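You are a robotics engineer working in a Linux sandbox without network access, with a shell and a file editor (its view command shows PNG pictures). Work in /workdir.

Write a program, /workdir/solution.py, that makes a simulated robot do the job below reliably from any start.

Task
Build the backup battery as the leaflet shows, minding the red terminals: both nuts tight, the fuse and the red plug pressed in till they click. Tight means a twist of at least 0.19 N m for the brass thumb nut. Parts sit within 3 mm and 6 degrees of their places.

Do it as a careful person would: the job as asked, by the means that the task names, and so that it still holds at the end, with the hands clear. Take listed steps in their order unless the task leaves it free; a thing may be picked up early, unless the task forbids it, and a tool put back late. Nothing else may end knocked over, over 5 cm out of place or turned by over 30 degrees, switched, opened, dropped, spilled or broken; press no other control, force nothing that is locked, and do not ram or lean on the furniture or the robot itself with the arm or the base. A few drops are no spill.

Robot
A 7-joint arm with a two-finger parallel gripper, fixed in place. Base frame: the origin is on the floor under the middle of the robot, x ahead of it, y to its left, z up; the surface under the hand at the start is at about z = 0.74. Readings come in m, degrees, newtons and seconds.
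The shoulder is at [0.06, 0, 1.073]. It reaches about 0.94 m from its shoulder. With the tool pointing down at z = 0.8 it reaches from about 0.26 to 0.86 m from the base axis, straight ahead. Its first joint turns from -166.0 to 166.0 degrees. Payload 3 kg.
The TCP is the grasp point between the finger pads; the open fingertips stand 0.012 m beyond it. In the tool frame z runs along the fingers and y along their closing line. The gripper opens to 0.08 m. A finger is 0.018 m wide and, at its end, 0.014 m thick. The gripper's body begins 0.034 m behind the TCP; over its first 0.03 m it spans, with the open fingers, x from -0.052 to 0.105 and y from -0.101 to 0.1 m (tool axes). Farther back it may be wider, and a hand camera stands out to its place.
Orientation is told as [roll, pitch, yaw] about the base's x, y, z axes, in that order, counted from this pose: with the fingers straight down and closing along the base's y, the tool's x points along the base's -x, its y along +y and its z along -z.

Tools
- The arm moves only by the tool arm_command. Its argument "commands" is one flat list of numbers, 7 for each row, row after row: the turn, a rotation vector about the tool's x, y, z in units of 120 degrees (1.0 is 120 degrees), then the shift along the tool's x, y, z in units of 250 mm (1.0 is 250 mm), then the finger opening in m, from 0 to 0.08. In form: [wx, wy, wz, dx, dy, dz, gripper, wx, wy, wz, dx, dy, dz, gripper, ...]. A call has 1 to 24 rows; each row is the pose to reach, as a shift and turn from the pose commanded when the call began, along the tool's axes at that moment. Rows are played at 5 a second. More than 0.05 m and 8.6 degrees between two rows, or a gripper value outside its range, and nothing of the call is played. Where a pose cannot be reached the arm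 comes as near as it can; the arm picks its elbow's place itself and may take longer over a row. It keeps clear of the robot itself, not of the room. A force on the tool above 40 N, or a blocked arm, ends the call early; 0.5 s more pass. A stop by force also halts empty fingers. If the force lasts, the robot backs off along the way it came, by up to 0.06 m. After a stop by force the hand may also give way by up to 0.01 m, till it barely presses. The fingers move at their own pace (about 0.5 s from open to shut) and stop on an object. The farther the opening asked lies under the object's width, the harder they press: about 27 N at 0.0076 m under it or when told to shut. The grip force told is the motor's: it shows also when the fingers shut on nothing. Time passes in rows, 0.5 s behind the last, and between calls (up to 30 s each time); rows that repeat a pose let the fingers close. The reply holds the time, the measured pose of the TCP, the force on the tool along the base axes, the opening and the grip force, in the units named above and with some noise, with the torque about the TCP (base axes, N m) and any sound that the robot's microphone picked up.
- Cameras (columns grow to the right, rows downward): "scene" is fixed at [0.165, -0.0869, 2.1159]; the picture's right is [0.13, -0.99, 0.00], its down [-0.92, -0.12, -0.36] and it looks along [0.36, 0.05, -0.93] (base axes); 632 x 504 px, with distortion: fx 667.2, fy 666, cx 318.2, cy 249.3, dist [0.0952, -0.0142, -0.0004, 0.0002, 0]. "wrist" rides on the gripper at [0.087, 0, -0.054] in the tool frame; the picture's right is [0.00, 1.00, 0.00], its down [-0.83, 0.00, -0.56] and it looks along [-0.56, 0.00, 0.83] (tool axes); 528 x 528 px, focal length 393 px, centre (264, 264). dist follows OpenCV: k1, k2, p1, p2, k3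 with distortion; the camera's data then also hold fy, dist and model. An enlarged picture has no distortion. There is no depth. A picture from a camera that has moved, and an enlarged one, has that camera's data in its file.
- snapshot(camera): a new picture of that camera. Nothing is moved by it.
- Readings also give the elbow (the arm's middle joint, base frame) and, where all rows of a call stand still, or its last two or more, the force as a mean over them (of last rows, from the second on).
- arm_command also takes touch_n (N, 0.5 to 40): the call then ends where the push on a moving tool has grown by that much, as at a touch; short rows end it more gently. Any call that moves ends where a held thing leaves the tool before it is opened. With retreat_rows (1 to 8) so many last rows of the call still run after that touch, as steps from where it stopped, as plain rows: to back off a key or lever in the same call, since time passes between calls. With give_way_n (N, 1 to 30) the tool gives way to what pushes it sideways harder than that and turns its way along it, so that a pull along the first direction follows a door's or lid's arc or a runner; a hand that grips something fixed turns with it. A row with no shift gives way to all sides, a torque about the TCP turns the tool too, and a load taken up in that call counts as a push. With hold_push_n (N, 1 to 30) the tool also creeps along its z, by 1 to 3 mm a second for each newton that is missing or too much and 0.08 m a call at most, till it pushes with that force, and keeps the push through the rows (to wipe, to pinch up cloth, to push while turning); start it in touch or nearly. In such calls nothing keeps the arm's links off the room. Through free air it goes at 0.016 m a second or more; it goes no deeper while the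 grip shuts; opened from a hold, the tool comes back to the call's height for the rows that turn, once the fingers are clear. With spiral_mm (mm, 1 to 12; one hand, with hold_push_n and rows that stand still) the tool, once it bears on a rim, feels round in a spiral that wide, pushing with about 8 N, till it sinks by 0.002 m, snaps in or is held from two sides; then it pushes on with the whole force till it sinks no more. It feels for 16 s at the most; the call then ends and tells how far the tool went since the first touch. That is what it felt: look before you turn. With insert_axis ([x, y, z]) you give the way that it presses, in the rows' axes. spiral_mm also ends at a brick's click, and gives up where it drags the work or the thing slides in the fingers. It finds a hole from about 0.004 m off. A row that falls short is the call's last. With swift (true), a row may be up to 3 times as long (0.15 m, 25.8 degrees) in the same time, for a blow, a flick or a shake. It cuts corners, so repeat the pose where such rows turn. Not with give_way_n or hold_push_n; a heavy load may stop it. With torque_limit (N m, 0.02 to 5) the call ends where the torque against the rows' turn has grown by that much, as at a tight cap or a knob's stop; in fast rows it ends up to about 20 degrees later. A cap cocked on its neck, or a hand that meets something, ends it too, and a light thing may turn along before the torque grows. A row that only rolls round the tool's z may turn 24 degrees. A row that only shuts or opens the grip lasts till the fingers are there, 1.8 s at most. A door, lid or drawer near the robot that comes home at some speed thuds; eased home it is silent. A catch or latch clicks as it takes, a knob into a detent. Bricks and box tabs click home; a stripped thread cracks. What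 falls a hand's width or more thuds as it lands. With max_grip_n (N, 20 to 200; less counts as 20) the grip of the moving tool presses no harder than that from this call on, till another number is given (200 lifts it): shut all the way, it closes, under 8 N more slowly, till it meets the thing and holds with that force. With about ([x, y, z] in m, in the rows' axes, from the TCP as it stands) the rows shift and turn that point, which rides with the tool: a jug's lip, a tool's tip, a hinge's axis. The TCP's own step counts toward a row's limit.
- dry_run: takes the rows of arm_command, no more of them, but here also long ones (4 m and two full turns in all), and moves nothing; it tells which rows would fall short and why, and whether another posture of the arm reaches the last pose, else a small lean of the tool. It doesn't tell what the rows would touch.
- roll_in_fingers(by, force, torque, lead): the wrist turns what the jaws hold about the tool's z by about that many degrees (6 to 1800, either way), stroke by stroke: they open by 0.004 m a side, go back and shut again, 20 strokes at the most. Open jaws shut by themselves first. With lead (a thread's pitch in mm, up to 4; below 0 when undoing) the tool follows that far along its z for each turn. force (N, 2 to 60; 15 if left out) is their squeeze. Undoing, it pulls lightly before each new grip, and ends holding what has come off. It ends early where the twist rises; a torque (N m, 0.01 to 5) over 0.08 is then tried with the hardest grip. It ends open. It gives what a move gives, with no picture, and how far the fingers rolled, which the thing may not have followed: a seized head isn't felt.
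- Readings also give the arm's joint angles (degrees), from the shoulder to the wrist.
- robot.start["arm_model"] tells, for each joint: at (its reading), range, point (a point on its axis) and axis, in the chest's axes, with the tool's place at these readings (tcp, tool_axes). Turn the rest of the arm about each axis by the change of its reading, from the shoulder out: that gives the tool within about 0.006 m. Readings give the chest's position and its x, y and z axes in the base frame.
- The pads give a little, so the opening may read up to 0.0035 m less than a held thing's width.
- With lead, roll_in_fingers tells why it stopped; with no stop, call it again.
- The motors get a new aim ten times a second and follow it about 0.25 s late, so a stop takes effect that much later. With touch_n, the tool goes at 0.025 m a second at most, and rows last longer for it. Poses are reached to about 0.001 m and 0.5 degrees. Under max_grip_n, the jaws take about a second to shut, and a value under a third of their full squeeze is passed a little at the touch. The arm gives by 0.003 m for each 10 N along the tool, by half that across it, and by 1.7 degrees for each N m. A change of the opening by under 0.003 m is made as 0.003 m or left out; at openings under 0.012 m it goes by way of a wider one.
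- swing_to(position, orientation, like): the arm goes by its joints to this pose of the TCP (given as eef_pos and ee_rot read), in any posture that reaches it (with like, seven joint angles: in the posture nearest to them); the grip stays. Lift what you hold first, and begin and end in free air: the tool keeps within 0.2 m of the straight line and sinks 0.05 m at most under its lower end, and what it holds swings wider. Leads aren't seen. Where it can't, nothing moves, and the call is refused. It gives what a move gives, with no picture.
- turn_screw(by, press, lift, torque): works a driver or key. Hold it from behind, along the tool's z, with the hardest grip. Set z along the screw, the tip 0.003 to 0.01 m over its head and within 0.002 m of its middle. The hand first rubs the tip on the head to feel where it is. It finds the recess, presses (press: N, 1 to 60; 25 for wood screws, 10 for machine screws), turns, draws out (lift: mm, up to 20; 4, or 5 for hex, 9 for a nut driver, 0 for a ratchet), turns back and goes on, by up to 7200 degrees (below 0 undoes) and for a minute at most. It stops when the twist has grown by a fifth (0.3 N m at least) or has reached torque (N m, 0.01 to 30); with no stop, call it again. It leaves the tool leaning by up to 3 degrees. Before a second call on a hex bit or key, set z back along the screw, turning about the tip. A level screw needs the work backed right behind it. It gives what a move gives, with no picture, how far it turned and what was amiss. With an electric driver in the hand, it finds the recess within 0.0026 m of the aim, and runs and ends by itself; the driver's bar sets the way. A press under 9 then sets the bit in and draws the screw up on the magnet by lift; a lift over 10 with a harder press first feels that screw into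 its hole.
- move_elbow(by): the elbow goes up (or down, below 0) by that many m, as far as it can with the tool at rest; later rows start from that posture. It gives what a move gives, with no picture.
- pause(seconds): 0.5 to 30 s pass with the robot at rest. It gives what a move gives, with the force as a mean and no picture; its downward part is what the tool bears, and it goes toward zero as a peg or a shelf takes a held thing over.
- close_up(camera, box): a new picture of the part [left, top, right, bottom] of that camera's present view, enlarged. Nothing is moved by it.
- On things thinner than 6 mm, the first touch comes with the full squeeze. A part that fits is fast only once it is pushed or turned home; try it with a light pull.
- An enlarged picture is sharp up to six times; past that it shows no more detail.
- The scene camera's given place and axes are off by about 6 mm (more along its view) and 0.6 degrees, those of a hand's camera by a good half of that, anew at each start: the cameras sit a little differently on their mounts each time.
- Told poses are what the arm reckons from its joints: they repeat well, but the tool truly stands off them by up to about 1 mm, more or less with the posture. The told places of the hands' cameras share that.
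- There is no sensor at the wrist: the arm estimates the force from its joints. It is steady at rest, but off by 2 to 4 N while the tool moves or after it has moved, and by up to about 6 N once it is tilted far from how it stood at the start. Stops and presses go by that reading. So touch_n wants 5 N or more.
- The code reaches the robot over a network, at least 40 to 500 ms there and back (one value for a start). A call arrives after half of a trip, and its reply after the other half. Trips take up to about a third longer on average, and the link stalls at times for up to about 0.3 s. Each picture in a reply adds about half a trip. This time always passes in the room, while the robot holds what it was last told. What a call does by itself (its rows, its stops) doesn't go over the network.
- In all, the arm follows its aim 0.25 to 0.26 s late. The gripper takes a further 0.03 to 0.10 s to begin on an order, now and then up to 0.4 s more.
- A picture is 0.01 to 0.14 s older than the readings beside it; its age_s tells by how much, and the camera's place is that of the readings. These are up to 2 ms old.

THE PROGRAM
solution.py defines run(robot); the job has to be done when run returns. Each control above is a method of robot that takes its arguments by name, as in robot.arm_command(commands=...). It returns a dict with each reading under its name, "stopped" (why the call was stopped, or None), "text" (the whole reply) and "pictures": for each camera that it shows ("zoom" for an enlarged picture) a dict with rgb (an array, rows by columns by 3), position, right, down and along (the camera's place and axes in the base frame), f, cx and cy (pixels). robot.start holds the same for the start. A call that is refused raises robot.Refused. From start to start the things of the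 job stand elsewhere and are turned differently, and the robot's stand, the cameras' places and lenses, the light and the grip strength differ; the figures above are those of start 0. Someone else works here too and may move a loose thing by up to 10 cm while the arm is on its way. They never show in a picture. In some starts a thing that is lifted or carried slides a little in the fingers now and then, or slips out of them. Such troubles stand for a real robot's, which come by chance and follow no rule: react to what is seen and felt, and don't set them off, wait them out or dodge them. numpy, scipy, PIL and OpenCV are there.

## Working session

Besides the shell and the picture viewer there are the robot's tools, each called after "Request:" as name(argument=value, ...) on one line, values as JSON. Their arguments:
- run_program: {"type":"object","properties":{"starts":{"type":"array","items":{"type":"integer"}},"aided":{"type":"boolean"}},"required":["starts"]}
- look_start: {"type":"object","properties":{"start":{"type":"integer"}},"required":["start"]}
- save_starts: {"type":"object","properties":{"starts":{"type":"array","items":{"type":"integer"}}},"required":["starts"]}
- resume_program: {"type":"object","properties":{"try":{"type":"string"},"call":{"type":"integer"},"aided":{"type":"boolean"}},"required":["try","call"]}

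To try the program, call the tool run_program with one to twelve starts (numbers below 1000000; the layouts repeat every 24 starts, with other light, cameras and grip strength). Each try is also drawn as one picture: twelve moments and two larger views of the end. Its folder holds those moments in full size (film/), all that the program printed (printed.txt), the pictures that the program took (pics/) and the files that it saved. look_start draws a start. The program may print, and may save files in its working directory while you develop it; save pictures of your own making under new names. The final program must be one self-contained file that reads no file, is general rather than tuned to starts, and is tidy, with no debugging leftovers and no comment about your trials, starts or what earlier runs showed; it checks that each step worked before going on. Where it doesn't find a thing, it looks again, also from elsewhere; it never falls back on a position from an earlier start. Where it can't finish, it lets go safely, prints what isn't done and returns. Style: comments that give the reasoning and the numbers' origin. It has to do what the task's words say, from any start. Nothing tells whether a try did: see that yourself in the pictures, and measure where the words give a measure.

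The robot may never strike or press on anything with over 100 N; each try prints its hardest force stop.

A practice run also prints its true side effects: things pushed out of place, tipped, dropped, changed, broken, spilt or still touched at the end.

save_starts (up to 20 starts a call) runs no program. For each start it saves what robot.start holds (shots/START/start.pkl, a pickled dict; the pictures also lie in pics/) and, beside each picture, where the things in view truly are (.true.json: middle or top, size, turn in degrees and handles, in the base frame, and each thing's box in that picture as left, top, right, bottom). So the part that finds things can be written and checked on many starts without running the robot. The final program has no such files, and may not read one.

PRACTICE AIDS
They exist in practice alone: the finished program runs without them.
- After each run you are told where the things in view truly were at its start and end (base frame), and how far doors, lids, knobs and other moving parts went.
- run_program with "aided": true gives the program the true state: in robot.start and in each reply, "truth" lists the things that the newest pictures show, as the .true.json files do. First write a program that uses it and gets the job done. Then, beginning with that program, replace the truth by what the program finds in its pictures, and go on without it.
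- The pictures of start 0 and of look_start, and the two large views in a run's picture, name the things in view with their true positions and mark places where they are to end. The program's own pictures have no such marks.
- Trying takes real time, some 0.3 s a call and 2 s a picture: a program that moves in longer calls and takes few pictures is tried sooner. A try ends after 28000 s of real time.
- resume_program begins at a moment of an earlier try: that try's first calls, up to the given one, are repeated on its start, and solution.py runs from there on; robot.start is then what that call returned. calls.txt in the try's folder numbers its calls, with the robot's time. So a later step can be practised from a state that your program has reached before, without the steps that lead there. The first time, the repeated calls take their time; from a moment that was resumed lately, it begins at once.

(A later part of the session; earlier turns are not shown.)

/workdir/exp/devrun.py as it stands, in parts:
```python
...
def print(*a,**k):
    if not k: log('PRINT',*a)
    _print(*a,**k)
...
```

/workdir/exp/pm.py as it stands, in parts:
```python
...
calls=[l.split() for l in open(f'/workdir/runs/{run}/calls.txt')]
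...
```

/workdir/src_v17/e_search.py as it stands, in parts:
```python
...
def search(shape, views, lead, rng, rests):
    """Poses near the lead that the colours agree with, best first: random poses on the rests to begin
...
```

Request:
run_program(starts=[240,241,242,243,244,245])

```text
start 240: the program ran to its end; ended at 1933 s after 1097 calls; force stops 1, the hardest at 40 N; side effects: none; picture: runs/057_start240/film.png
truly, at the start (base frame, m): battery frame middle [0.643, -0.114, 0.821], turned -88.0 degrees; blue battery cell middle [0.622, 0.325, 0.79], turned -75.0 degrees; blue battery cell middle [0.581, 0.107, 0.79], turned 83.0 degrees; blue battery cell middle [0.762, 0.168, 0.79], turned -168.0 degrees; blue battery cell middle [0.578, 0.268, 0.79], turned 90.0 degrees; green cell divider middle [0.669, 0.163, 0.796], turned -85.0 degrees; orange cell link middle [0.48, -0.413, 0.753], turned -171.0 degrees; green cell divider middle [0.673, 0.121, 0.796], turned -85.0 degrees; orange cell link middle [0.74, -0.192, 0.753], turned -6.0 degrees; green cell divider middle [0.676, 0.084, 0.796], turned -85.0 degrees; orange cell link middle [0.756, -0.143, 0.753], turned -152.0 degrees; black battery lid middle [0.877, -0.243, 0.764], turned -4.0 degrees; brass thumb nut middle [0.59, 0.016, 0.748], turned -86.0 degrees; brass thumb nut middle [0.556, -0.122, 0.748], turned -64.0 degrees; yellow fuse middle [0.641, 0.019, 0.744], turned -65.0 degrees; red isolator plug middle [0.461, -0.355, 0.749], turned 105.0 degrees
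truly, at the end (base frame, m): battery frame middle [0.639, -0.114, 0.821], turned -87.0 degrees; blue battery cell middle [0.639, -0.13, 0.799], turned -87.0 degrees; blue battery cell middle [0.636, -0.068, 0.799], turned -87.0 degrees; blue battery cell middle [0.638, -0.099, 0.799], turned 93.0 degrees; blue battery cell middle [0.641, -0.16, 0.799], turned 92.0 degrees; green cell divider middle [0.639, -0.145, 0.813], turned 93.0 degrees; green cell divider middle [0.637, -0.084, 0.813], turned -88.0 degrees; black battery lid middle [0.638, -0.115, 0.878], turned -88.0 degrees; brass thumb nut middle [0.636, -0.045, 0.893], turned 38.0 degrees; brass thumb nut middle [0.642, -0.183, 0.893], turned 32.0 degrees; yellow fuse middle [0.637, -0.079, 0.903], turned 92.0 degrees; red isolator plug middle [0.64, -0.15, 0.906], turned -89.0 degrees; fuse block middle [0.615, -0.37, 0.748], turned -90.0 degrees; link board middle [0.58, -0.26, 0.747], turned -90.0 degrees; lid rest middle [0.715, -0.325, 0.756], turned -90.0 degrees
the right front link: the link slipped out of the fingers
the lid: the lid has slid almost out of the fingers
The battery is built.

start 241: the program ran to its end; ended at 2339 s after 1277 calls; force stops 0; side effects: none; picture: runs/057_start241/film.png
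truly, at the start (base frame, m): battery frame middle [0.543, 0.305, 0.821], turned 49.0 degrees; blue battery cell middle [0.392, 0.396, 0.79], turned 62.0 degrees; blue battery cell middle [0.572, 0.547, 0.79], turned -58.0 degrees; blue battery cell middle [0.719, 0.402, 0.79], turned -12.0 degrees; blue battery cell middle [0.551, 0.68, 0.79], turned 51.0 degrees; green cell divider middle [0.701, 0.562, 0.796], turned -93.0 degrees; orange cell link middle [0.585, -0.095, 0.753], turned 99.0 degrees; green cell divider middle [0.699, 0.519, 0.796], turned -93.0 degrees; orange cell link middle [0.603, 0.133, 0.767], turned 87.0 degrees; green cell divider middle [0.697, 0.482, 0.796], turned -93.0 degrees; orange cell link middle [0.792, 0.124, 0.753], turned -2.0 degrees; black battery lid middle [0.701, 0.212, 0.777], turned -91.0 degrees; brass thumb nut middle [0.785, 0.228, 0.748], turned 16.0 degrees; brass thumb nut middle [0.604, -0.072, 0.748], turned 120.0 degrees; yellow fuse middle [0.695, -0.109, 0.744], turned 157.0 degrees; red isolator plug middle [0.845, 0.106, 0.749], turned -178.0 degrees
truly, at the end (base frame, m): battery frame middle [0.536, 0.312, 0.821], turned 49.0 degrees; black battery lid middle [0.537, 0.313, 0.878], turned 49.0 degrees; brass thumb nut middle [0.582, 0.364, 0.893], turned -149.0 degrees; brass thumb nut middle [0.491, 0.261, 0.893], turned 25.0 degrees; yellow fuse middle [0.513, 0.286, 0.903], turned 49.0 degrees; red isolator plug middle [0.56, 0.34, 0.906], turned 48.0 degrees; lid rest middle [0.715, 0.073, 0.756], turned -90.0 degrees; fuse block middle [0.615, 0.03, 0.748], turned -90.0 degrees; link board middle [0.569, 0.137, 0.747], turned -93.0 degrees
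cell 3: the cell slipped out of the fingers
the left divider: the divider has shifted in the fingers
the right nut: the nut lies otherwise than it seemed
the right nut: the nut seems to have been moved
the right nut: the nut isn't where it was
the right nut: the nut doesn't run down
the right nut: the nut doesn't run down
the plug: the plug slipped out of the fingers
The battery is built.

start 242: the program ran to its end; ended at 1395 s after 963 calls; force stops 0; side effects: none; picture: runs/057_start242/film.png
truly, at the start (base frame, m): battery frame middle [0.645, -0.022, 0.821], turned -77.0 degrees; blue battery cell middle [0.42, 0.315, 0.79], turned 7.0 degrees; blue battery cell middle [0.572, 0.251, 0.79], turned 2.0 degrees; blue battery cell middle [0.76, 0.183, 0.79], turned -144.0 degrees; blue battery cell middle [0.758, 0.027, 0.79], turned -159.0 degrees; green cell divider middle [0.641, 0.229, 0.796], turned -80.0 degrees; orange cell link middle [0.512, 0.078, 0.753], turned -39.0 degrees; green cell divider middle [0.648, 0.187, 0.796], turned -80.0 degrees; orange cell link middle [0.438, -0.056, 0.753], turned -98.0 degrees; green cell divider middle [0.655, 0.15, 0.796], turned -80.0 degrees; orange cell link middle [0.458, -0.374, 0.753], turned -161.0 degrees; black battery lid middle [0.799, -0.205, 0.764], turned -96.0 degrees; brass thumb nut middle [0.473, -0.283, 0.748], turned -80.0 degrees; brass thumb nut middle [0.526, -0.024, 0.748], turned -142.0 degrees; yellow fuse middle [0.496, -0.415, 0.744], turned 173.0 degrees; red isolator plug middle [0.614, -0.425, 0.749], turned 93.0 degrees
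truly, at the end (base frame, m): battery frame middle [0.645, -0.022, 0.821], turned -78.0 degrees; blue battery cell middle [0.649, -0.037, 0.799], turned -78.0 degrees; blue battery cell middle [0.636, 0.023, 0.799], turned -78.0 degrees; blue battery cell middle [0.655, -0.067, 0.799], turned 102.0 degrees; blue battery cell middle [0.642, -0.007, 0.799], turned 102.0 degrees; black battery lid middle [0.646, -0.023, 0.878], turned -78.0 degrees; brass thumb nut middle [0.63, 0.045, 0.893], turned -5.0 degrees; brass thumb nut middle [0.659, -0.089, 0.893], turned -50.0 degrees; yellow fuse middle [0.639, 0.012, 0.904], turned -78.0 degrees; red isolator plug middle [0.654, -0.058, 0.906], turned -78.0 degrees; fuse block middle [0.615, -0.32, 0.748], turned -90.0 degrees; lid rest middle [0.715, -0.275, 0.756], turned -90.0 degrees; link board middle [0.58, -0.21, 0.747], turned -90.0 degrees
the plug: the plug lies otherwise than it seemed
The battery is built.

start 243: the program ran to its end; ended at 2051 s after 1257 calls; force stops 0; side effects: none; picture: runs/057_start243/film.png
truly, at the start (base frame, m): battery frame middle [0.548, 0.4, 0.821], turned -40.0 degrees; blue battery cell middle [0.689, 0.493, 0.79], turned -111.0 degrees; blue battery cell middle [0.266, 0.459, 0.79], turned 124.0 degrees; blue battery cell middle [0.409, 0.352, 0.79], turned 14.0 degrees; blue battery cell middle [0.359, 0.431, 0.79], turned 44.0 degrees; green cell divider middle [0.381, 0.598, 0.796], turned -40.0 degrees; orange cell link middle [0.485, 0.321, 0.753], turned 22.0 degrees; green cell divider middle [0.414, 0.571, 0.796], turned -40.0 degrees; orange cell link middle [0.614, 0.564, 0.753], turned -25.0 degrees; green cell divider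 middle [0.443, 0.547, 0.796], turned -40.0 degrees; orange cell link middle [0.513, 0.176, 0.753], turned 110.0 degrees; black battery lid middle [0.807, 0.28, 0.78], turned 125.0 degrees; brass thumb nut middle [0.703, 0.131, 0.748], turned 165.0 degrees; brass thumb nut middle [0.736, 0.543, 0.748], turned 146.0 degrees; yellow fuse middle [0.632, 0.448, 0.744], turned 63.0 degrees; red isolator plug middle [0.441, 0.181, 0.749], turned 129.0 degrees
truly, at the end (base frame, m): battery frame middle [0.521, 0.378, 0.821], turned -45.0 degrees; blue battery cell middle [0.532, 0.367, 0.799], turned -45.0 degrees; blue battery cell middle [0.511, 0.389, 0.799], turned 135.0 degrees; blue battery cell middle [0.489, 0.41, 0.799], turned -45.0 degrees; blue battery cell middle [0.554, 0.346, 0.799], turned 135.0 degrees; black battery lid middle [0.521, 0.379, 0.878], turned -45.0 degrees; brass thumb nut middle [0.473, 0.427, 0.893], turned -36.0 degrees; brass thumb nut middle [0.57, 0.33, 0.893], turned -172.0 degrees; yellow fuse middle [0.496, 0.404, 0.904], turned -44.0 degrees; red isolator plug middle [0.547, 0.353, 0.906], turned -44.0 degrees; link board middle [0.629, 0.262, 0.747], turned -45.0 degrees; fuse block middle [0.732, 0.209, 0.748], turned -45.0 degrees; lid rest middle [0.77, 0.312, 0.756], turned -45.0 degrees
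cell 1: the cell slipped out of the fingers
cell 1: the cell slipped out of the fingers
cell 3: the cell has slid almost out of the fingers
the left front link: the link seems to have been moved
the left front link: the link isn't where it was
the right front link: the link slipped out of the fingers
The battery is built.

start 244: the program ran to its end; ended at 1504 s after 968 calls; force stops 0; side effects: none; picture: runs/057_start244/film.png
truly, at the start (base frame, m): battery frame middle [0.498, 0.542, 0.821], turned -44.0 degrees; blue battery cell middle [0.356, 0.394, 0.79], turned -126.0 degrees; blue battery cell middle [0.153, 0.753, 0.79], turned 150.0 degrees; blue battery cell middle [0.222, 0.571, 0.79], turned 114.0 degrees; blue battery cell middle [0.316, 0.533, 0.79], turned 93.0 degrees; green cell divider middle [0.354, 0.756, 0.796], turned -30.0 degrees; orange cell link middle [0.517, 0.322, 0.753], turned 94.0 degrees; green cell divider middle [0.391, 0.735, 0.796], turned -30.0 degrees; orange cell link middle [0.795, 0.298, 0.753], turned 120.0 degrees; green cell divider middle [0.424, 0.717, 0.796], turned -30.0 degrees; orange cell link middle [0.705, 0.316, 0.769], turned -34.0 degrees; black battery lid middle [0.562, 0.64, 0.764], turned -61.0 degrees; brass thumb nut middle [0.672, 0.521, 0.748], turned 108.0 degrees; brass thumb nut middle [0.595, 0.237, 0.748], turned -84.0 degrees; yellow fuse middle [0.811, 0.222, 0.744], turned 16.0 degrees; red isolator plug middle [0.376, 0.464, 0.749], turned -83.0 degrees
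truly, at the end (base frame, m): battery frame middle [0.495, 0.54, 0.821], turned -44.0 degrees; black battery lid middle [0.496, 0.541, 0.878], turned -44.0 degrees; brass thumb nut middle [0.544, 0.492, 0.893], turned -76.0 degrees; red isolator plug middle [0.521, 0.516, 0.906], turned -43.0 degrees; link board middle [0.573, 0.381, 0.747], turned -57.0 degrees; fuse block middle [0.685, 0.305, 0.748], turned -37.0 degrees; lid rest middle [0.735, 0.417, 0.756], turned -45.0 degrees
The battery is built.

start 245: the program ran to its end; ended at 1352 s after 996 calls; force stops 0; side effects: none; picture: runs/057_start245/film.png
truly, at the start (base frame, m): battery frame middle [0.475, 0.504, 0.821], turned -43.0 degrees; blue battery cell middle [0.247, 0.384, 0.79], turned 19.0 degrees; blue battery cell middle [0.389, 0.734, 0.79], turned 46.0 degrees; blue battery cell middle [0.398, 0.421, 0.79], turned 133.0 degrees; blue battery cell middle [0.16, 0.586, 0.79], turned 86.0 degrees; green cell divider middle [0.232, 0.642, 0.796], turned -17.0 degrees; orange cell link middle [0.26, 0.482, 0.753], turned 87.0 degrees; green cell divider middle [0.272, 0.63, 0.796], turned -17.0 degrees; orange cell link middle [0.565, 0.155, 0.753], turned -180.0 degrees; green cell divider middle [0.308, 0.619, 0.796], turned -17.0 degrees; orange cell link middle [0.711, 0.204, 0.753], turned -55.0 degrees; black battery lid middle [0.569, 0.625, 0.764], turned 126.0 degrees; brass thumb nut middle [0.364, 0.353, 0.748], turned 139.0 degrees; brass thumb nut middle [0.655, 0.123, 0.748], turned -122.0 degrees; yellow fuse middle [0.52, 0.234, 0.744], turned -110.0 degrees; red isolator plug middle [0.427, 0.352, 0.749], turned -121.0 degrees
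truly, at the end (base frame, m): battery frame middle [0.475, 0.505, 0.821], turned -44.0 degrees; blue battery cell middle [0.487, 0.494, 0.799], turned -44.0 degrees; blue battery cell middle [0.509, 0.473, 0.799], turned 136.0 degrees; blue battery cell middle [0.465, 0.516, 0.799], turned 136.0 degrees; blue battery cell middle [0.443, 0.537, 0.799], turned -45.0 degrees; green cell divider middle [0.476, 0.505, 0.813], turned -44.0 degrees; orange cell link middle [0.442, 0.514, 0.853], turned -44.0 degrees; orange cell link middle [0.485, 0.472, 0.853], turned -44.0 degrees; black battery lid middle [0.476, 0.505, 0.878], turned -44.0 degrees; brass thumb nut middle [0.524, 0.457, 0.893], turned -140.0 degrees; brass thumb nut middle [0.426, 0.553, 0.893], turned -51.0 degrees; yellow fuse middle [0.451, 0.531, 0.903], turned 135.0 degrees; red isolator plug middle [0.502, 0.48, 0.906], turned -44.0 degrees; fuse block middle [0.661, 0.279, 0.748], turned -45.0 degrees; link board middle [0.559, 0.332, 0.747], turned -45.0 degrees; lid rest middle [0.7, 0.382, 0.756], turned -45.0 degrees
The battery is built.
```

```bash
cd /workdir; cat exp/pm.py; ls runs/057_start240/film; grep -n -i -E "stop|limit" runs/057_start240/calls.txt | head; python3 -c "
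from PIL import Image;print(Image.open('runs/057_start240/film.png').size)"
```

```text
"""pm.py RUN t0 t1 n [wrist|zoom]: montage of a run's own pictures between two robot times"""
import sys,glob,os,cv2,numpy as np
run,t0,t1,n=sys.argv[1],float(sys.argv[2]),float(sys.argv[3]),int(sys.argv[4]);kind=sys.argv[5] if len(sys.argv)>5 else ''
calls=[l.split() for l in open(f'/workdir/runs/{run}/calls.txt')]
shots=[float(c[1]) for c in calls if c and c[-1] in('snapshot','close_up')]
fs=[f for f in sorted(glob.glob(f'/workdir/runs/{run}/pics/*.png'),key=lambda f:int(os.path.basename(f).split('_')[0])) if 'scene' not in f]
P=[(t,f) for t,f in zip(shots[::-1],fs[::-1]) if t0<=t<=t1 and kind in os.path.basename(f)][::-1];P=[P[int(k)] for k in np.linspace(0,len(P)-1,min(n,len(P)))]
ims=[]
for t,f in P:
    im=cv2.resize(cv2.imread(f),(300,300),interpolation=cv2.INTER_AREA);cv2.putText(im,'%.0f %s'%(t,os.path.basename(f)[:4]),(4,16),0,.5,(0,0,255),2);ims.append(im)
while len(ims)%4: ims.append(np.zeros_like(ims[0]))
cv2.imwrite('/workdir/tmp/m.png',np.vstack([np.hstack(ims[k:k+4]) for k in range(0,len(ims),4)]))
00_0s.png
01_51s.png
02_120s.png
03_184s.png
04_287s.png
05_438s.png
06_685s.png
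07_848s.png
08_1049s.png
09_1295s.png
10_1593s.png
11_1933s.png
(1280, 1000)
```

View /workdir/runs/057_start240/film.png

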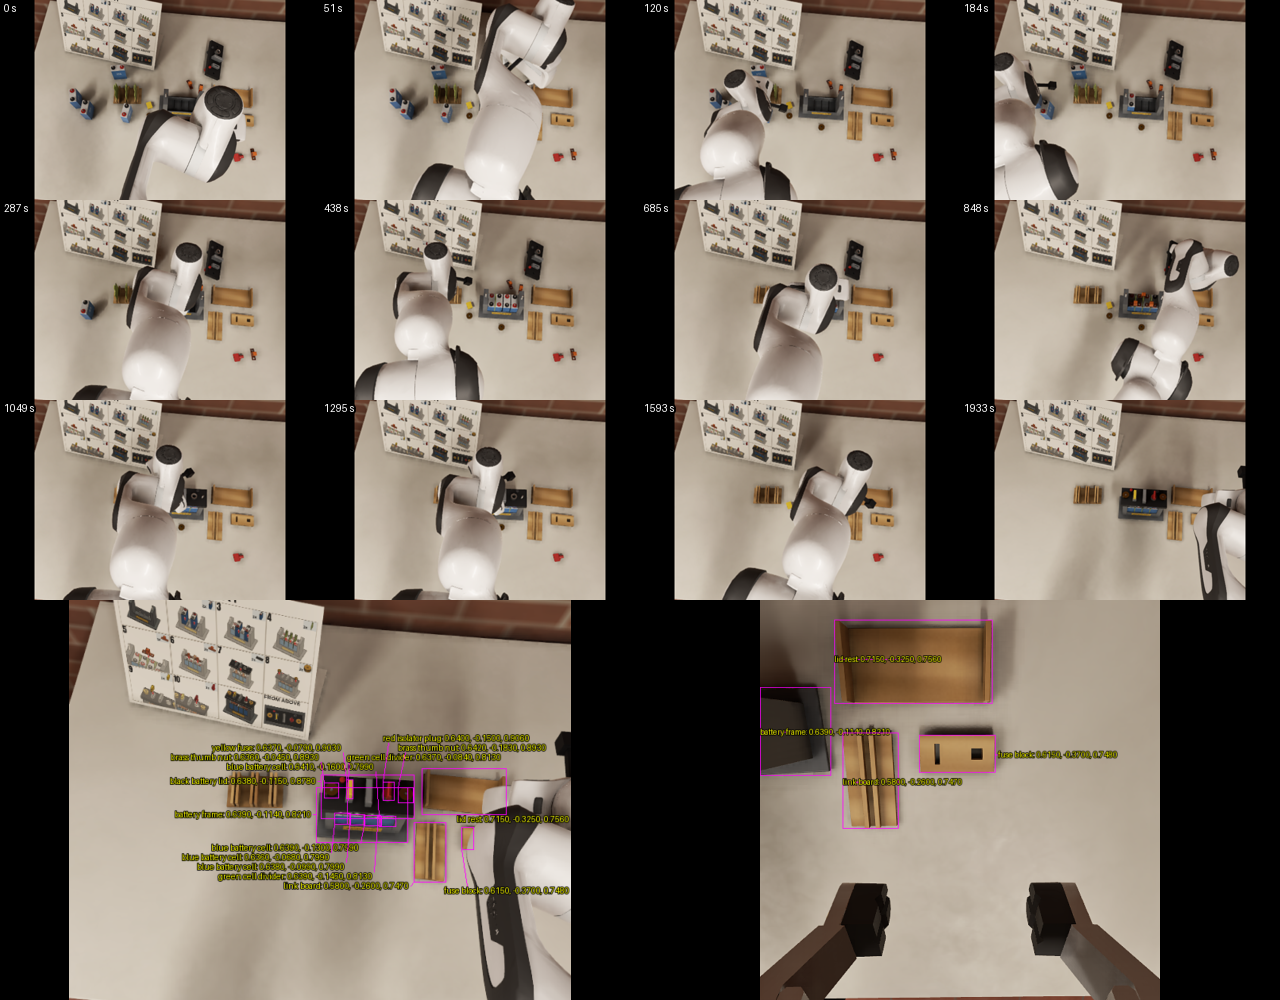

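```bash
cd /workdir; cat > exp/ends.py <<'E'
"""ends.py RUNNO: per start the first and last film frames and the last wrist picture that shows most of the battery's top"""
import sys,glob,os,cv2,numpy as np
rows=[]
for d in sorted(glob.glob(f'/workdir/runs/{sys.argv[1]}_start*')):
    if len(sys.argv)>2 and d.split('start')[-1] not in sys.argv[2:]: continue
    F=sorted(glob.glob(d+'/film/*.png'));H=320
    ims=[cv2.imread(F[0]),cv2.imread(F[-1])]
    Z=sorted(glob.glob(d+'/pics/*_zoom.png'),key=lambda f:int(os.path.basename(f).split('_')[0]))[-1]
    n=int(os.path.basename(Z).split('_')[0]);W=glob.glob(d+f'/pics/{n-1:03d}_wrist.png')
    ims.append(cv2.imread(W[0] if W else Z))
    ims=[cv2.resize(i,(i.shape[1]*H//i.shape[0],H),interpolation=cv2.INTER_AREA) for i in ims]
    r=np.hstack(ims);cv2.putText(r,d.split('start')[-1],(4,20),0,.7,(0,0,255),2);rows.append(r)
cv2.imwrite('/workdir/tmp/m.png',np.vstack(rows))
E
python3 exp/ends.py 057
```

```text
(no output)
```

View /workdir/tmp/m.png

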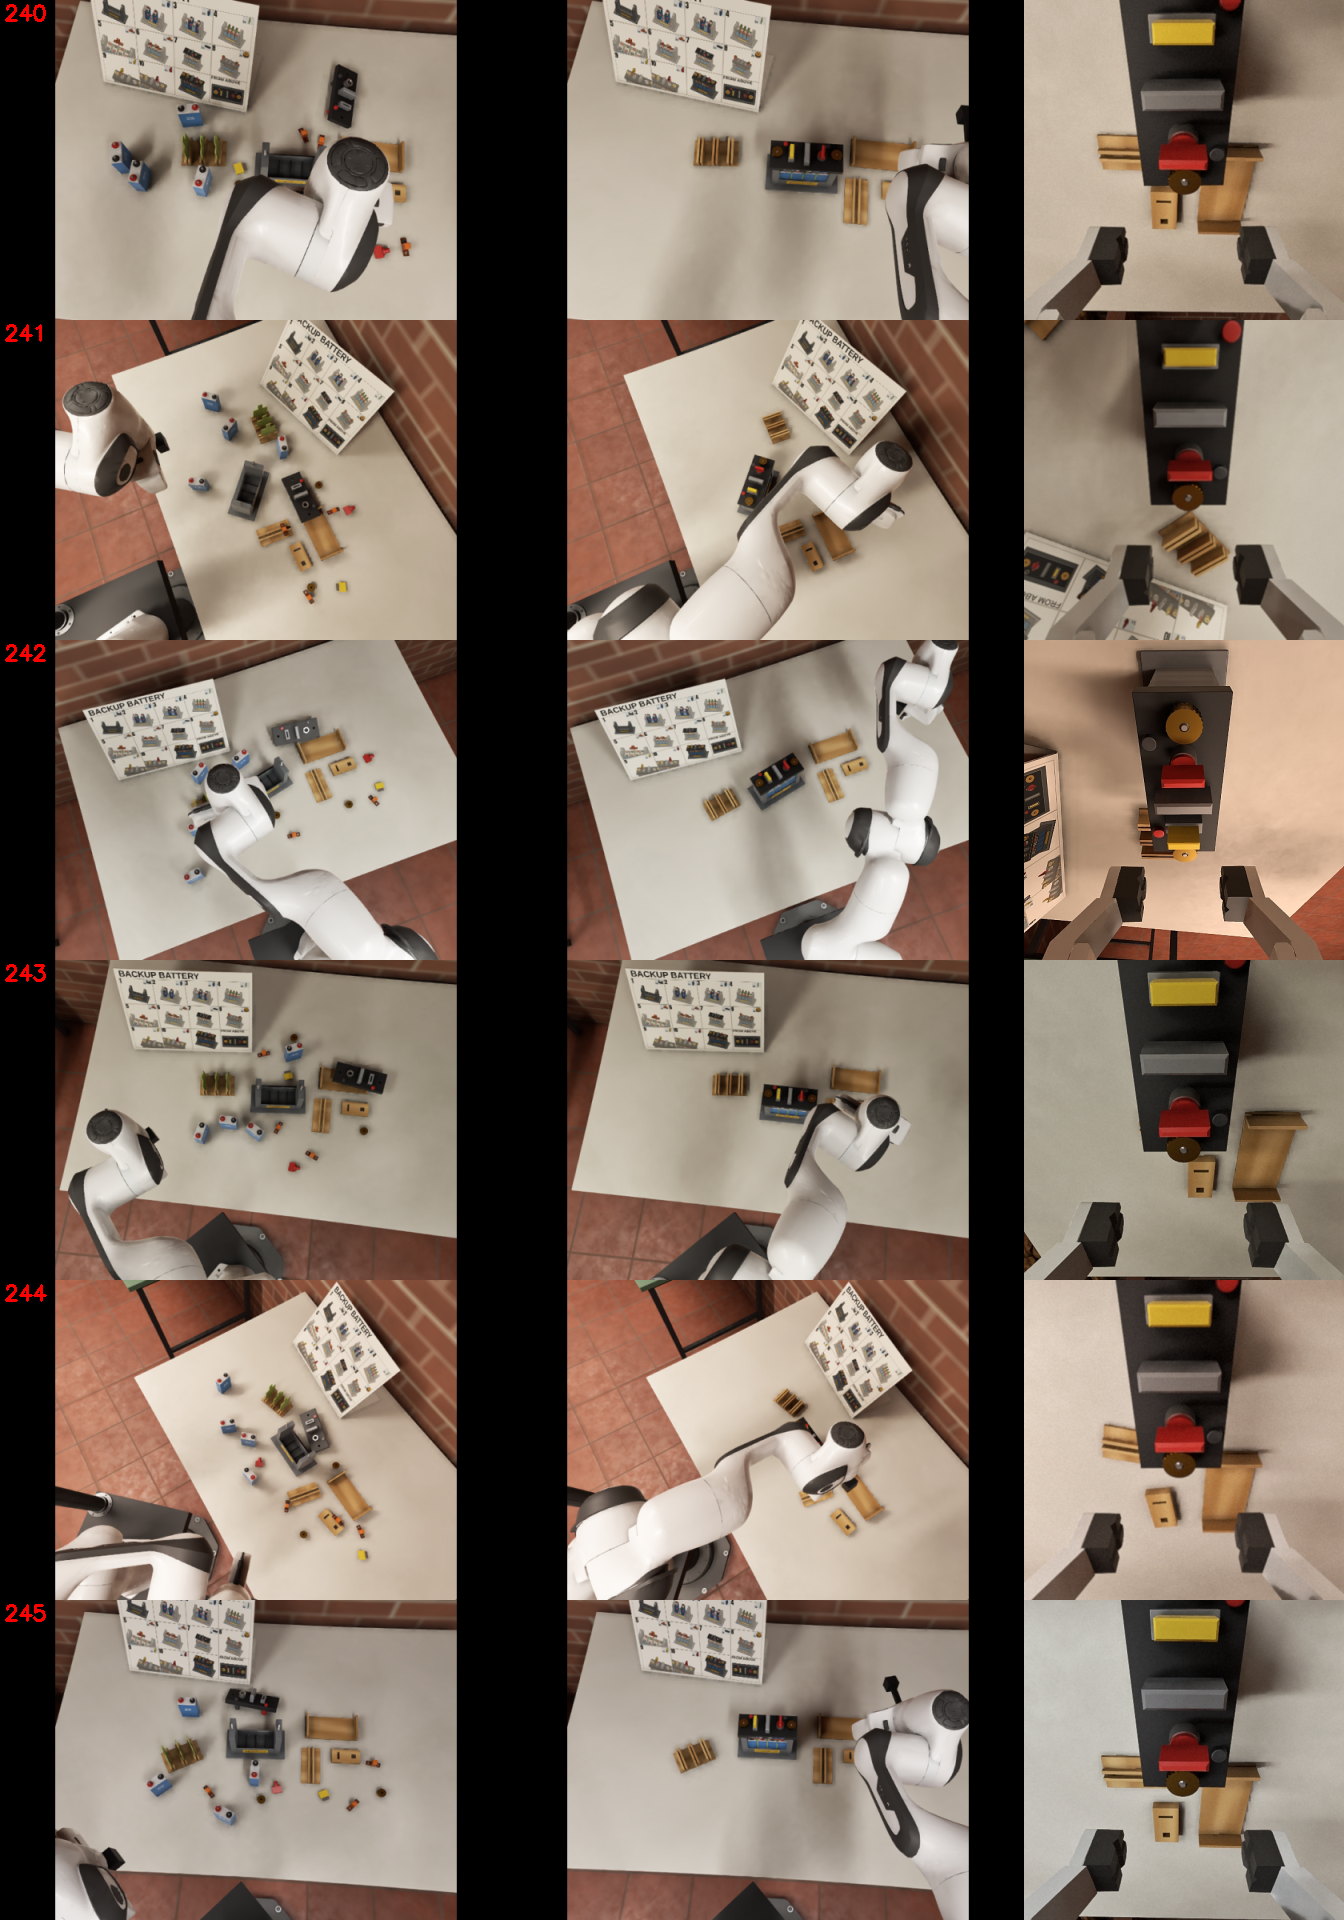

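```bash
cd /workdir; python3 - <<'E'
for s in (241,240):
    c=[l.split() for l in open(f'runs/057_start{s}/calls.txt') if l.strip()]
    print(s,'swings at',' '.join(x[1].split('.')[0] for x in c if x[-1]=='swing_to'))
    print([' '.join(x) for x in c if len(x)>4][:10])
E
python3 exp/pm.py 057_start241 1500 2080 24 zoom
```

```text
241 swings at 3 8 12 17 21 26 31 36 41 45 53 58 64 69 73 111 134 174 196 203 208 220 245 276 303 369 397 414 418 423 434 459 503 527 561 585 617 683 711 740 763 800 828 862 887 920 946 991 1246 1259 1277 1284 1290 1296 1304 1330 1380 1905 1933 1958 1982 2036 2062 2096 2120 2126 2133 2159 2187 2211 2235 2274 2280 2284 2290 2295 2302 2307 2312 2318 2323 2329 2334
[]
240 swings at 2 7 10 14 18 23 27 33 38 42 50 55 61 66 71 104 130 172 196 236 260 292 316 361 385 428 453 491 519 549 575 616 641 661 685 729 757 763 770 775 784 808 841 867 886 938 964 992 1022 1368 1395 1419 1661 1688 1716 1742 1786 1812 1845 1867 1872 1878 1884 1890 1894 1899 1904 1911 1916 1922 1928
[]
```

View /workdir/tmp/m.png

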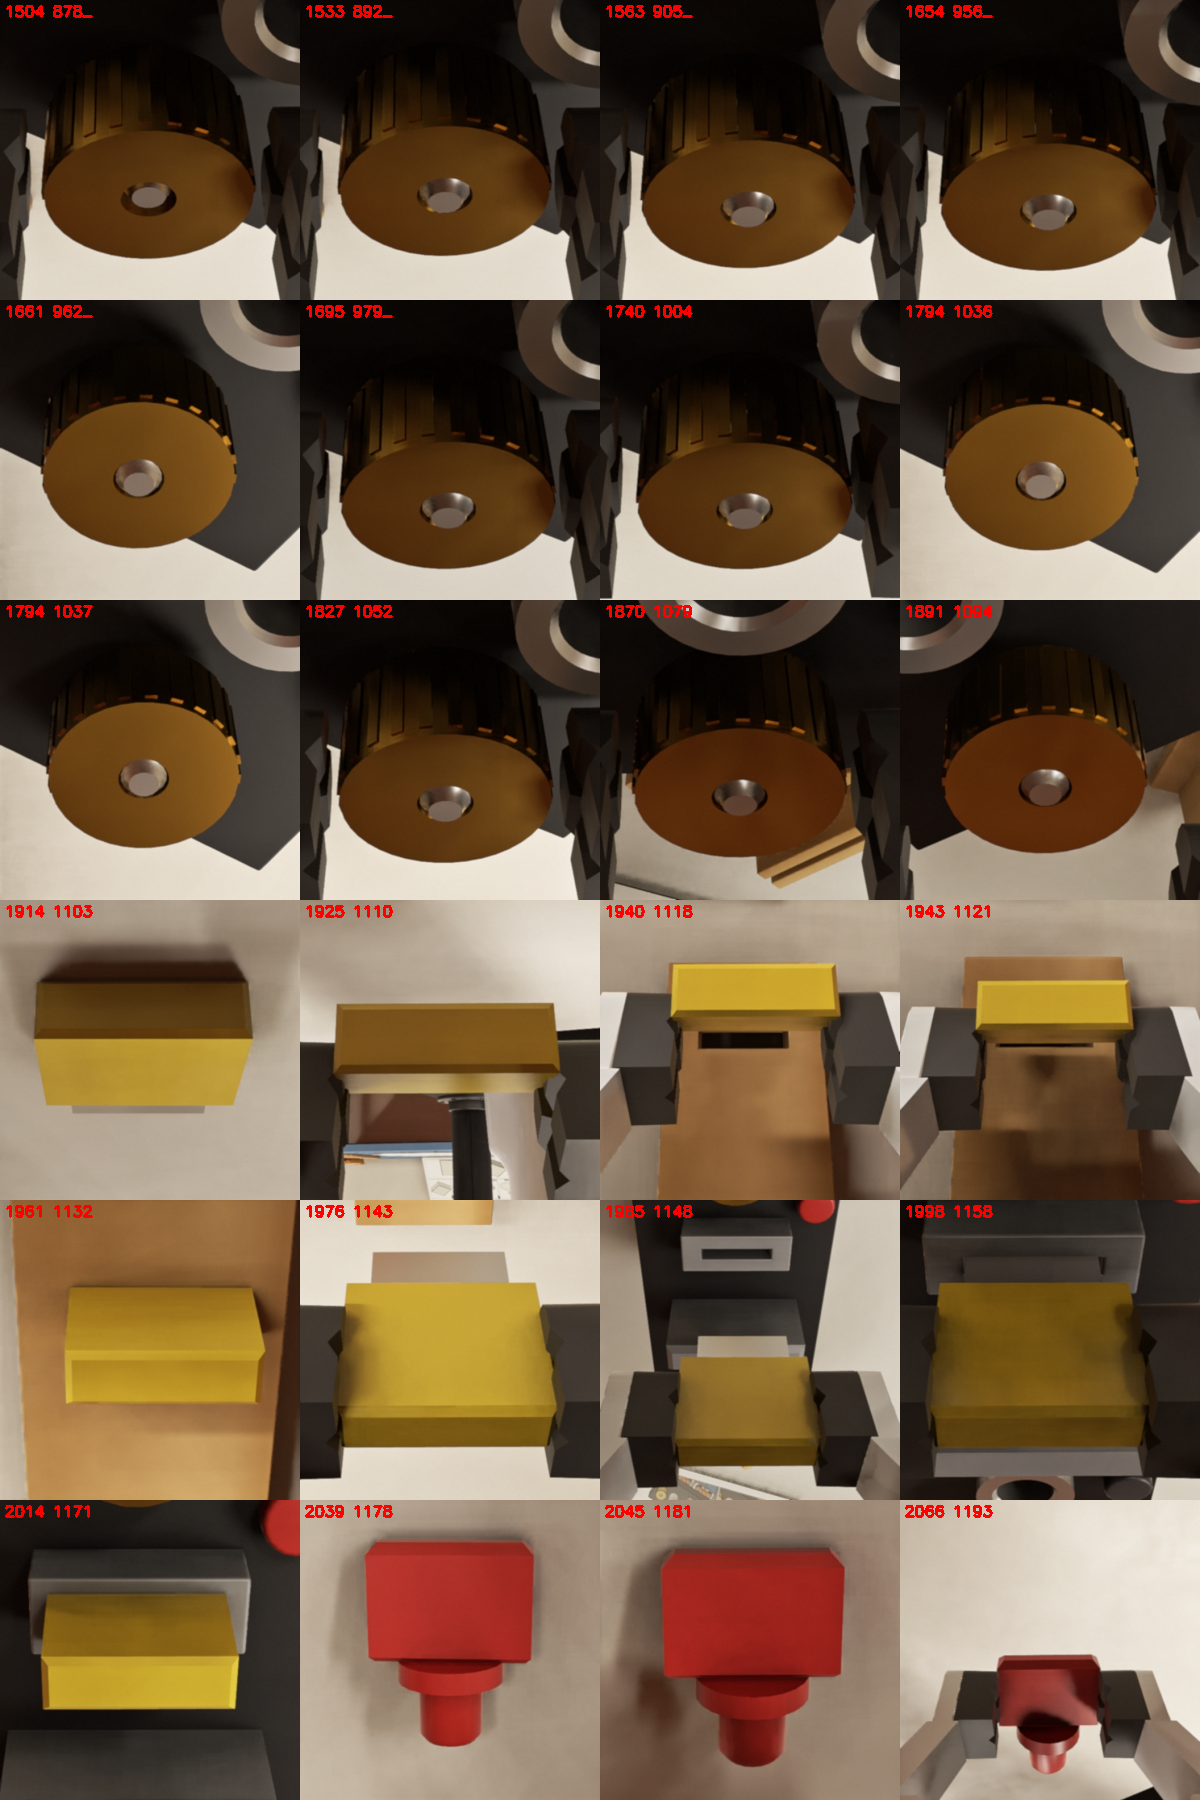

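```bash
cd /workdir; python3 - <<'E'
import glob,re,numpy as np
rows=[]
for f in sorted(glob.glob('runs/0[345]*/log.txt')):
    L=open(f).read().split('\n');seq=[];state=None
    for l in L:
        m=re.search(r'   nut (\S+) \[(.*?)\]',l)
        if m: seq.append((float(m[1]),*map(float,m[2].split())))
        if 'tight?' in l and seq and state!='t': rows.append([f[5:18],seq[0][3],seq[-1][3],seq[-1][0],len(seq),None,[round(s[3],1) for s in seq]]);state='t'
        m=re.search(r'(sits|SITS NOT) \[(.*?)\]mm',l)
        if m and state=='t': rows[-1][5]=float(m[2].split()[2])
        if 'VERIFY' in l: seq=[];state=None
        if 'run down' in l: print(f[5:18],l[:80],[round(s[3],1) for s in seq])
a=np.array([r[1:3] for r in rows]);v=np.array([r[5] for r in rows if r[5] is not None])
print(len(rows),'first',np.percentile(a[:,0],[0,5,50,95,100]),'last',np.percentile(a[:,1],[0,5,50,95,99,100]),'verify',np.percentile(v,[0,5,50,95,99,100]))
print('come down by',np.percentile(a[:,0]-a[:,1],[0,1,5,50,95,100]))
for r in sorted(rows,key=lambda r:-r[2])[:14]: print(r)
E
```

```text
030_start24/l [ 865 1268.9] PRINT the left nut: the nut doesn't run down []
030_start24/l [ 937 1375.3] PRINT the left nut: the nut doesn't run down []
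030_start24/l [1009 1481.5] PRINT the left nut: the nut doesn't run down []
030_start27/l [ 625  880.4] PRINT the left nut: the nut doesn't run down []
030_start27/l [ 735 1047.0] PRINT the left nut: the nut doesn't run down []
030_start27/l [ 820 1177.7] PRINT the left nut: the nut doesn't run down []
150 first [-0.9     5.7745  6.765   8.365   8.96  ] last [-0.68   -0.1575  0.61    2.4675  2.9506  3.17  ] verify [-0.76   -0.3285  0.78    2.657   3.1571  3.46  ]
come down by [-1.57    4.939   5.537   6.135   6.6555  7.04  ]
['042_start76/l', 8.59, 3.17, 0.6, 8, 2.61, [8.6, 7.3, 6.3, 5.2, 3.9, 2.8, 2.7, 3.2]]
['043_start61/l', 8.93, 2.98, 0.69, 8, 3.17, [8.9, 7.5, 6.5, 5.5, 4.3, 3.1, 2.9, 3.0]]
['039_start147/', 8.96, 2.92, 0.63, 8, 3.14, [9.0, 7.7, 6.5, 5.2, 4.0, 3.1, 3.0, 2.9]]
['034_start75/l', 8.9, 2.86, 0.61, 8, 2.37, [8.9, 7.5, 6.2, 5.0, 4.2, 3.1, 2.9, 2.9]]
['034_start80/l', 8.31, 2.71, 0.67, 8, 2.68, [8.3, 7.2, 6.0, 5.4, 3.7, 2.6, 2.4, 2.7]]
['035_start99/l', 8.9, 2.59, 0.67, 8, 2.67, [8.9, 7.6, 6.2, 5.2, 4.1, 3.0, 2.8, 2.6]]
['039_start130/', 8.65, 2.5, 0.62, 9, 3.46, [8.7, 7.4, 6.3, 5.2, 4.1, 3.4, 2.8, 3.0, 2.5]]
['052_start74/l', 8.52, 2.49, 0.65, 8, 2.68, [8.5, 7.1, 6.1, 4.9, 3.7, 2.6, 2.6, 2.5]]
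['032_start33/l', 8.29, 2.44, 0.67, 8, 2.33, [8.3, 7.4, 6.0, 5.0, 3.9, 2.9, 2.6, 2.4]]
['034_start83/l', 8.08, 2.34, 0.62, 8, 2.46, [8.1, 7.0, 5.8, 4.5, 3.3, 2.4, 2.2, 2.3]]
['031_start34/l', 8.27, 2.17, 0.65, 8, 1.76, [8.3, 7.3, 5.9, 4.7, 3.5, 2.5, 2.4, 2.2]]
['039_start60/l', 8.14, 2.11, 0.72, 8, 2.37, [8.1, 7.0, 5.8, 4.7, 4.0, 2.5, 2.5, 2.1]]
['043_start56/l', 7.83, 2.11, 0.67, 9, 2.33, [7.8, 6.3, 6.1, 4.2, 3.1, 2.0, 1.2, 2.0, 2.1]]
['032_start26/l', 7.76, 2.08, 0.66, 8, 1.6, [7.8, 6.4, 5.4, 4.1, 2.8, 1.9, 1.8, 2.1]]
```

```bash
cd /workdir; cat src/d_view.py | sed -n '/^def adjust/,$p'
```

```text
def adjust(things, views, others, spreads, slack, axes=np.eye(3), calibrate=False):
    """Move the things as one piece till their edges lie on those in the views, from coarse spreads (mm)
    to fine; slack counts along the axes. With calibrate each moves by itself, and the camera's mount is
    fitted too. Returns the share of the edges that were found."""
    optics = views[0].optics
    pivots = [pose(axes, thing.middle) for thing in (things if calibrate else things[:1])]
    pieces = [k * calibrate for k in range(len(things))]
    slack = np.reshape([MOUNT_SLACK if calibrate else (1e-6,) * 6] + [slack] * len(pivots), (-1, 2, 3))
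    stiffness = (slack * [[np.pi / 180], [MM]]).ravel() ** -2.0
    x, mount = np.zeros(len(stiffness)), optics.mount
    rests = [inv(pivots[k]) @ thing.T for k, thing in zip(pieces, things)]
    probes = [nudge(e) for e in np.eye(6) * 1e-5]
    for spread in np.array(spreads) * MM:
        terms = []
        for (k, thing, rest), view in itertools.product(zip(pieces, things, rests), views):
            outline = Outline(thing, view, 3 * spread, others)
            if len(outline.points):
                C, A = inv(view.camera), thing.T @ inv(rest)
                J = [outline.moved(inv(p) @ C @ thing.T) for p in probes]
                J += [outline.moved(C @ A @ p @ rest) for p in probes]
                # Neighbouring edge points err alike, so one view counts as 30 points at most.
                weight = min(1, 30 / len(outline.points)) / ((0.2 * MM) ** 2 + (0.6 * outline.scale) ** 2)
                terms.append((thing, outline, np.array(J).T / 1e-5, np.r_[0:6, 6 * k + 6:6 * k + 12], weight))
        for _ in range(4):
            H, b, beliefs = np.diag(stiffness), -stiffness * x, [np.zeros(10)]
            for thing, outline, J, columns, weight in terms:
                way, belief = outline.match(outline.moved(inv(outline.view.camera) @ thing.T), spread)
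                H[np.ix_(columns, columns)] += weight * J.T @ (J * belief[:, None])
                b[columns] += weight * J.T @ (belief * way)
                beliefs.append(belief)
            x += np.linalg.solve(H, b)
            optics.mount = mount @ nudge(x[:6]) if calibrate else mount
            for k, thing, rest in zip(pieces, things, rests):
                thing.T = pivots[k] @ nudge(x[6 * k + 6:6 * k + 12]) @ rest
    return float(np.concatenate(beliefs).mean())
```

```bash
cd /workdir; python3 exp/pm.py 057_start240 805 1400 28 zoom; python3 - <<'E'
import numpy as np
c=[l.split() for l in open('/workdir/runs/057_start240/calls.txt') if l.strip()]
t=np.array([float(x[1]) for x in c]);k=[x[-1] for x in c]
print(' '.join(f"{t[i]-t[i-1]:.1f}{'' if k[i]=='arm_command' else k[i][:2]}" for i in range(1,len(c)) if 1020<t[i]<1370))
E
```

```text
2.3 1.8sw 1.3 0.6sn 0.6cl 0.9cl 2.5 1.4 1.2 3.6 1.1 3.6 1.2 3.5 1.3 3.6 1.3 3.5 1.2 3.5 0.5cl 1.4 3.7 1.1 3.5 1.2 3.5 1.2 3.5 1.3 3.4 1.1 3.7 0.4cl 1.5 3.6 1.2 3.5 1.1 3.7 1.1 3.6 1.2 3.6 1.1 3.6 0.5cl 1.4 3.8 1.2 3.5 1.2 3.5 1.2 3.5 1.2 3.2 1.2 3.6 0.5cl 1.5 0.5cl 1.5 1.7 2.7 1.7 1.9 1.3 1.9 2.1 1.8 2.1 1.1 1.8 2.6 2.1 2.0 1.2 1.7 2.3 1.7 1.9 2.0 0.4cl 1.4 1.8 2.2 1.8 1.7 2.0 1.1 1.7 1.6 1.9 2.1 1.9 1.2 1.7 2.7 1.7 2.0 1.2 1.8 1.6 1.8 1.8 2.0 0.4cl 1.5 1.8 3.0 1.6 2.0 1.1 1.7 2.2 2.1 2.0 1.1 1.7 2.2 2.1 1.9 1.4 1.7 2.6 1.7 1.9 0.5cl 1.4 1.8 2.6 1.7 2.1 1.1 1.9 2.5 1.7 2.0 1.2 1.7 2.6 1.8 2.0 1.1 1.7 2.7 1.7 1.8 1.9 0.4cl 1.5 1.8 1.3 1.9 1.8 2.0 1.1 1.8 1.6 1.7 1.7 2.1 1.2 1.8 1.5 1.8 2.2 2.0 1.1 1.9 1.4 1.8 2.1 2.0 0.4cl 1.5 1.8 1.5 1.8 2.3 1.9 0.5sn 0.7cl 3.1 1.9 3.4sw
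```

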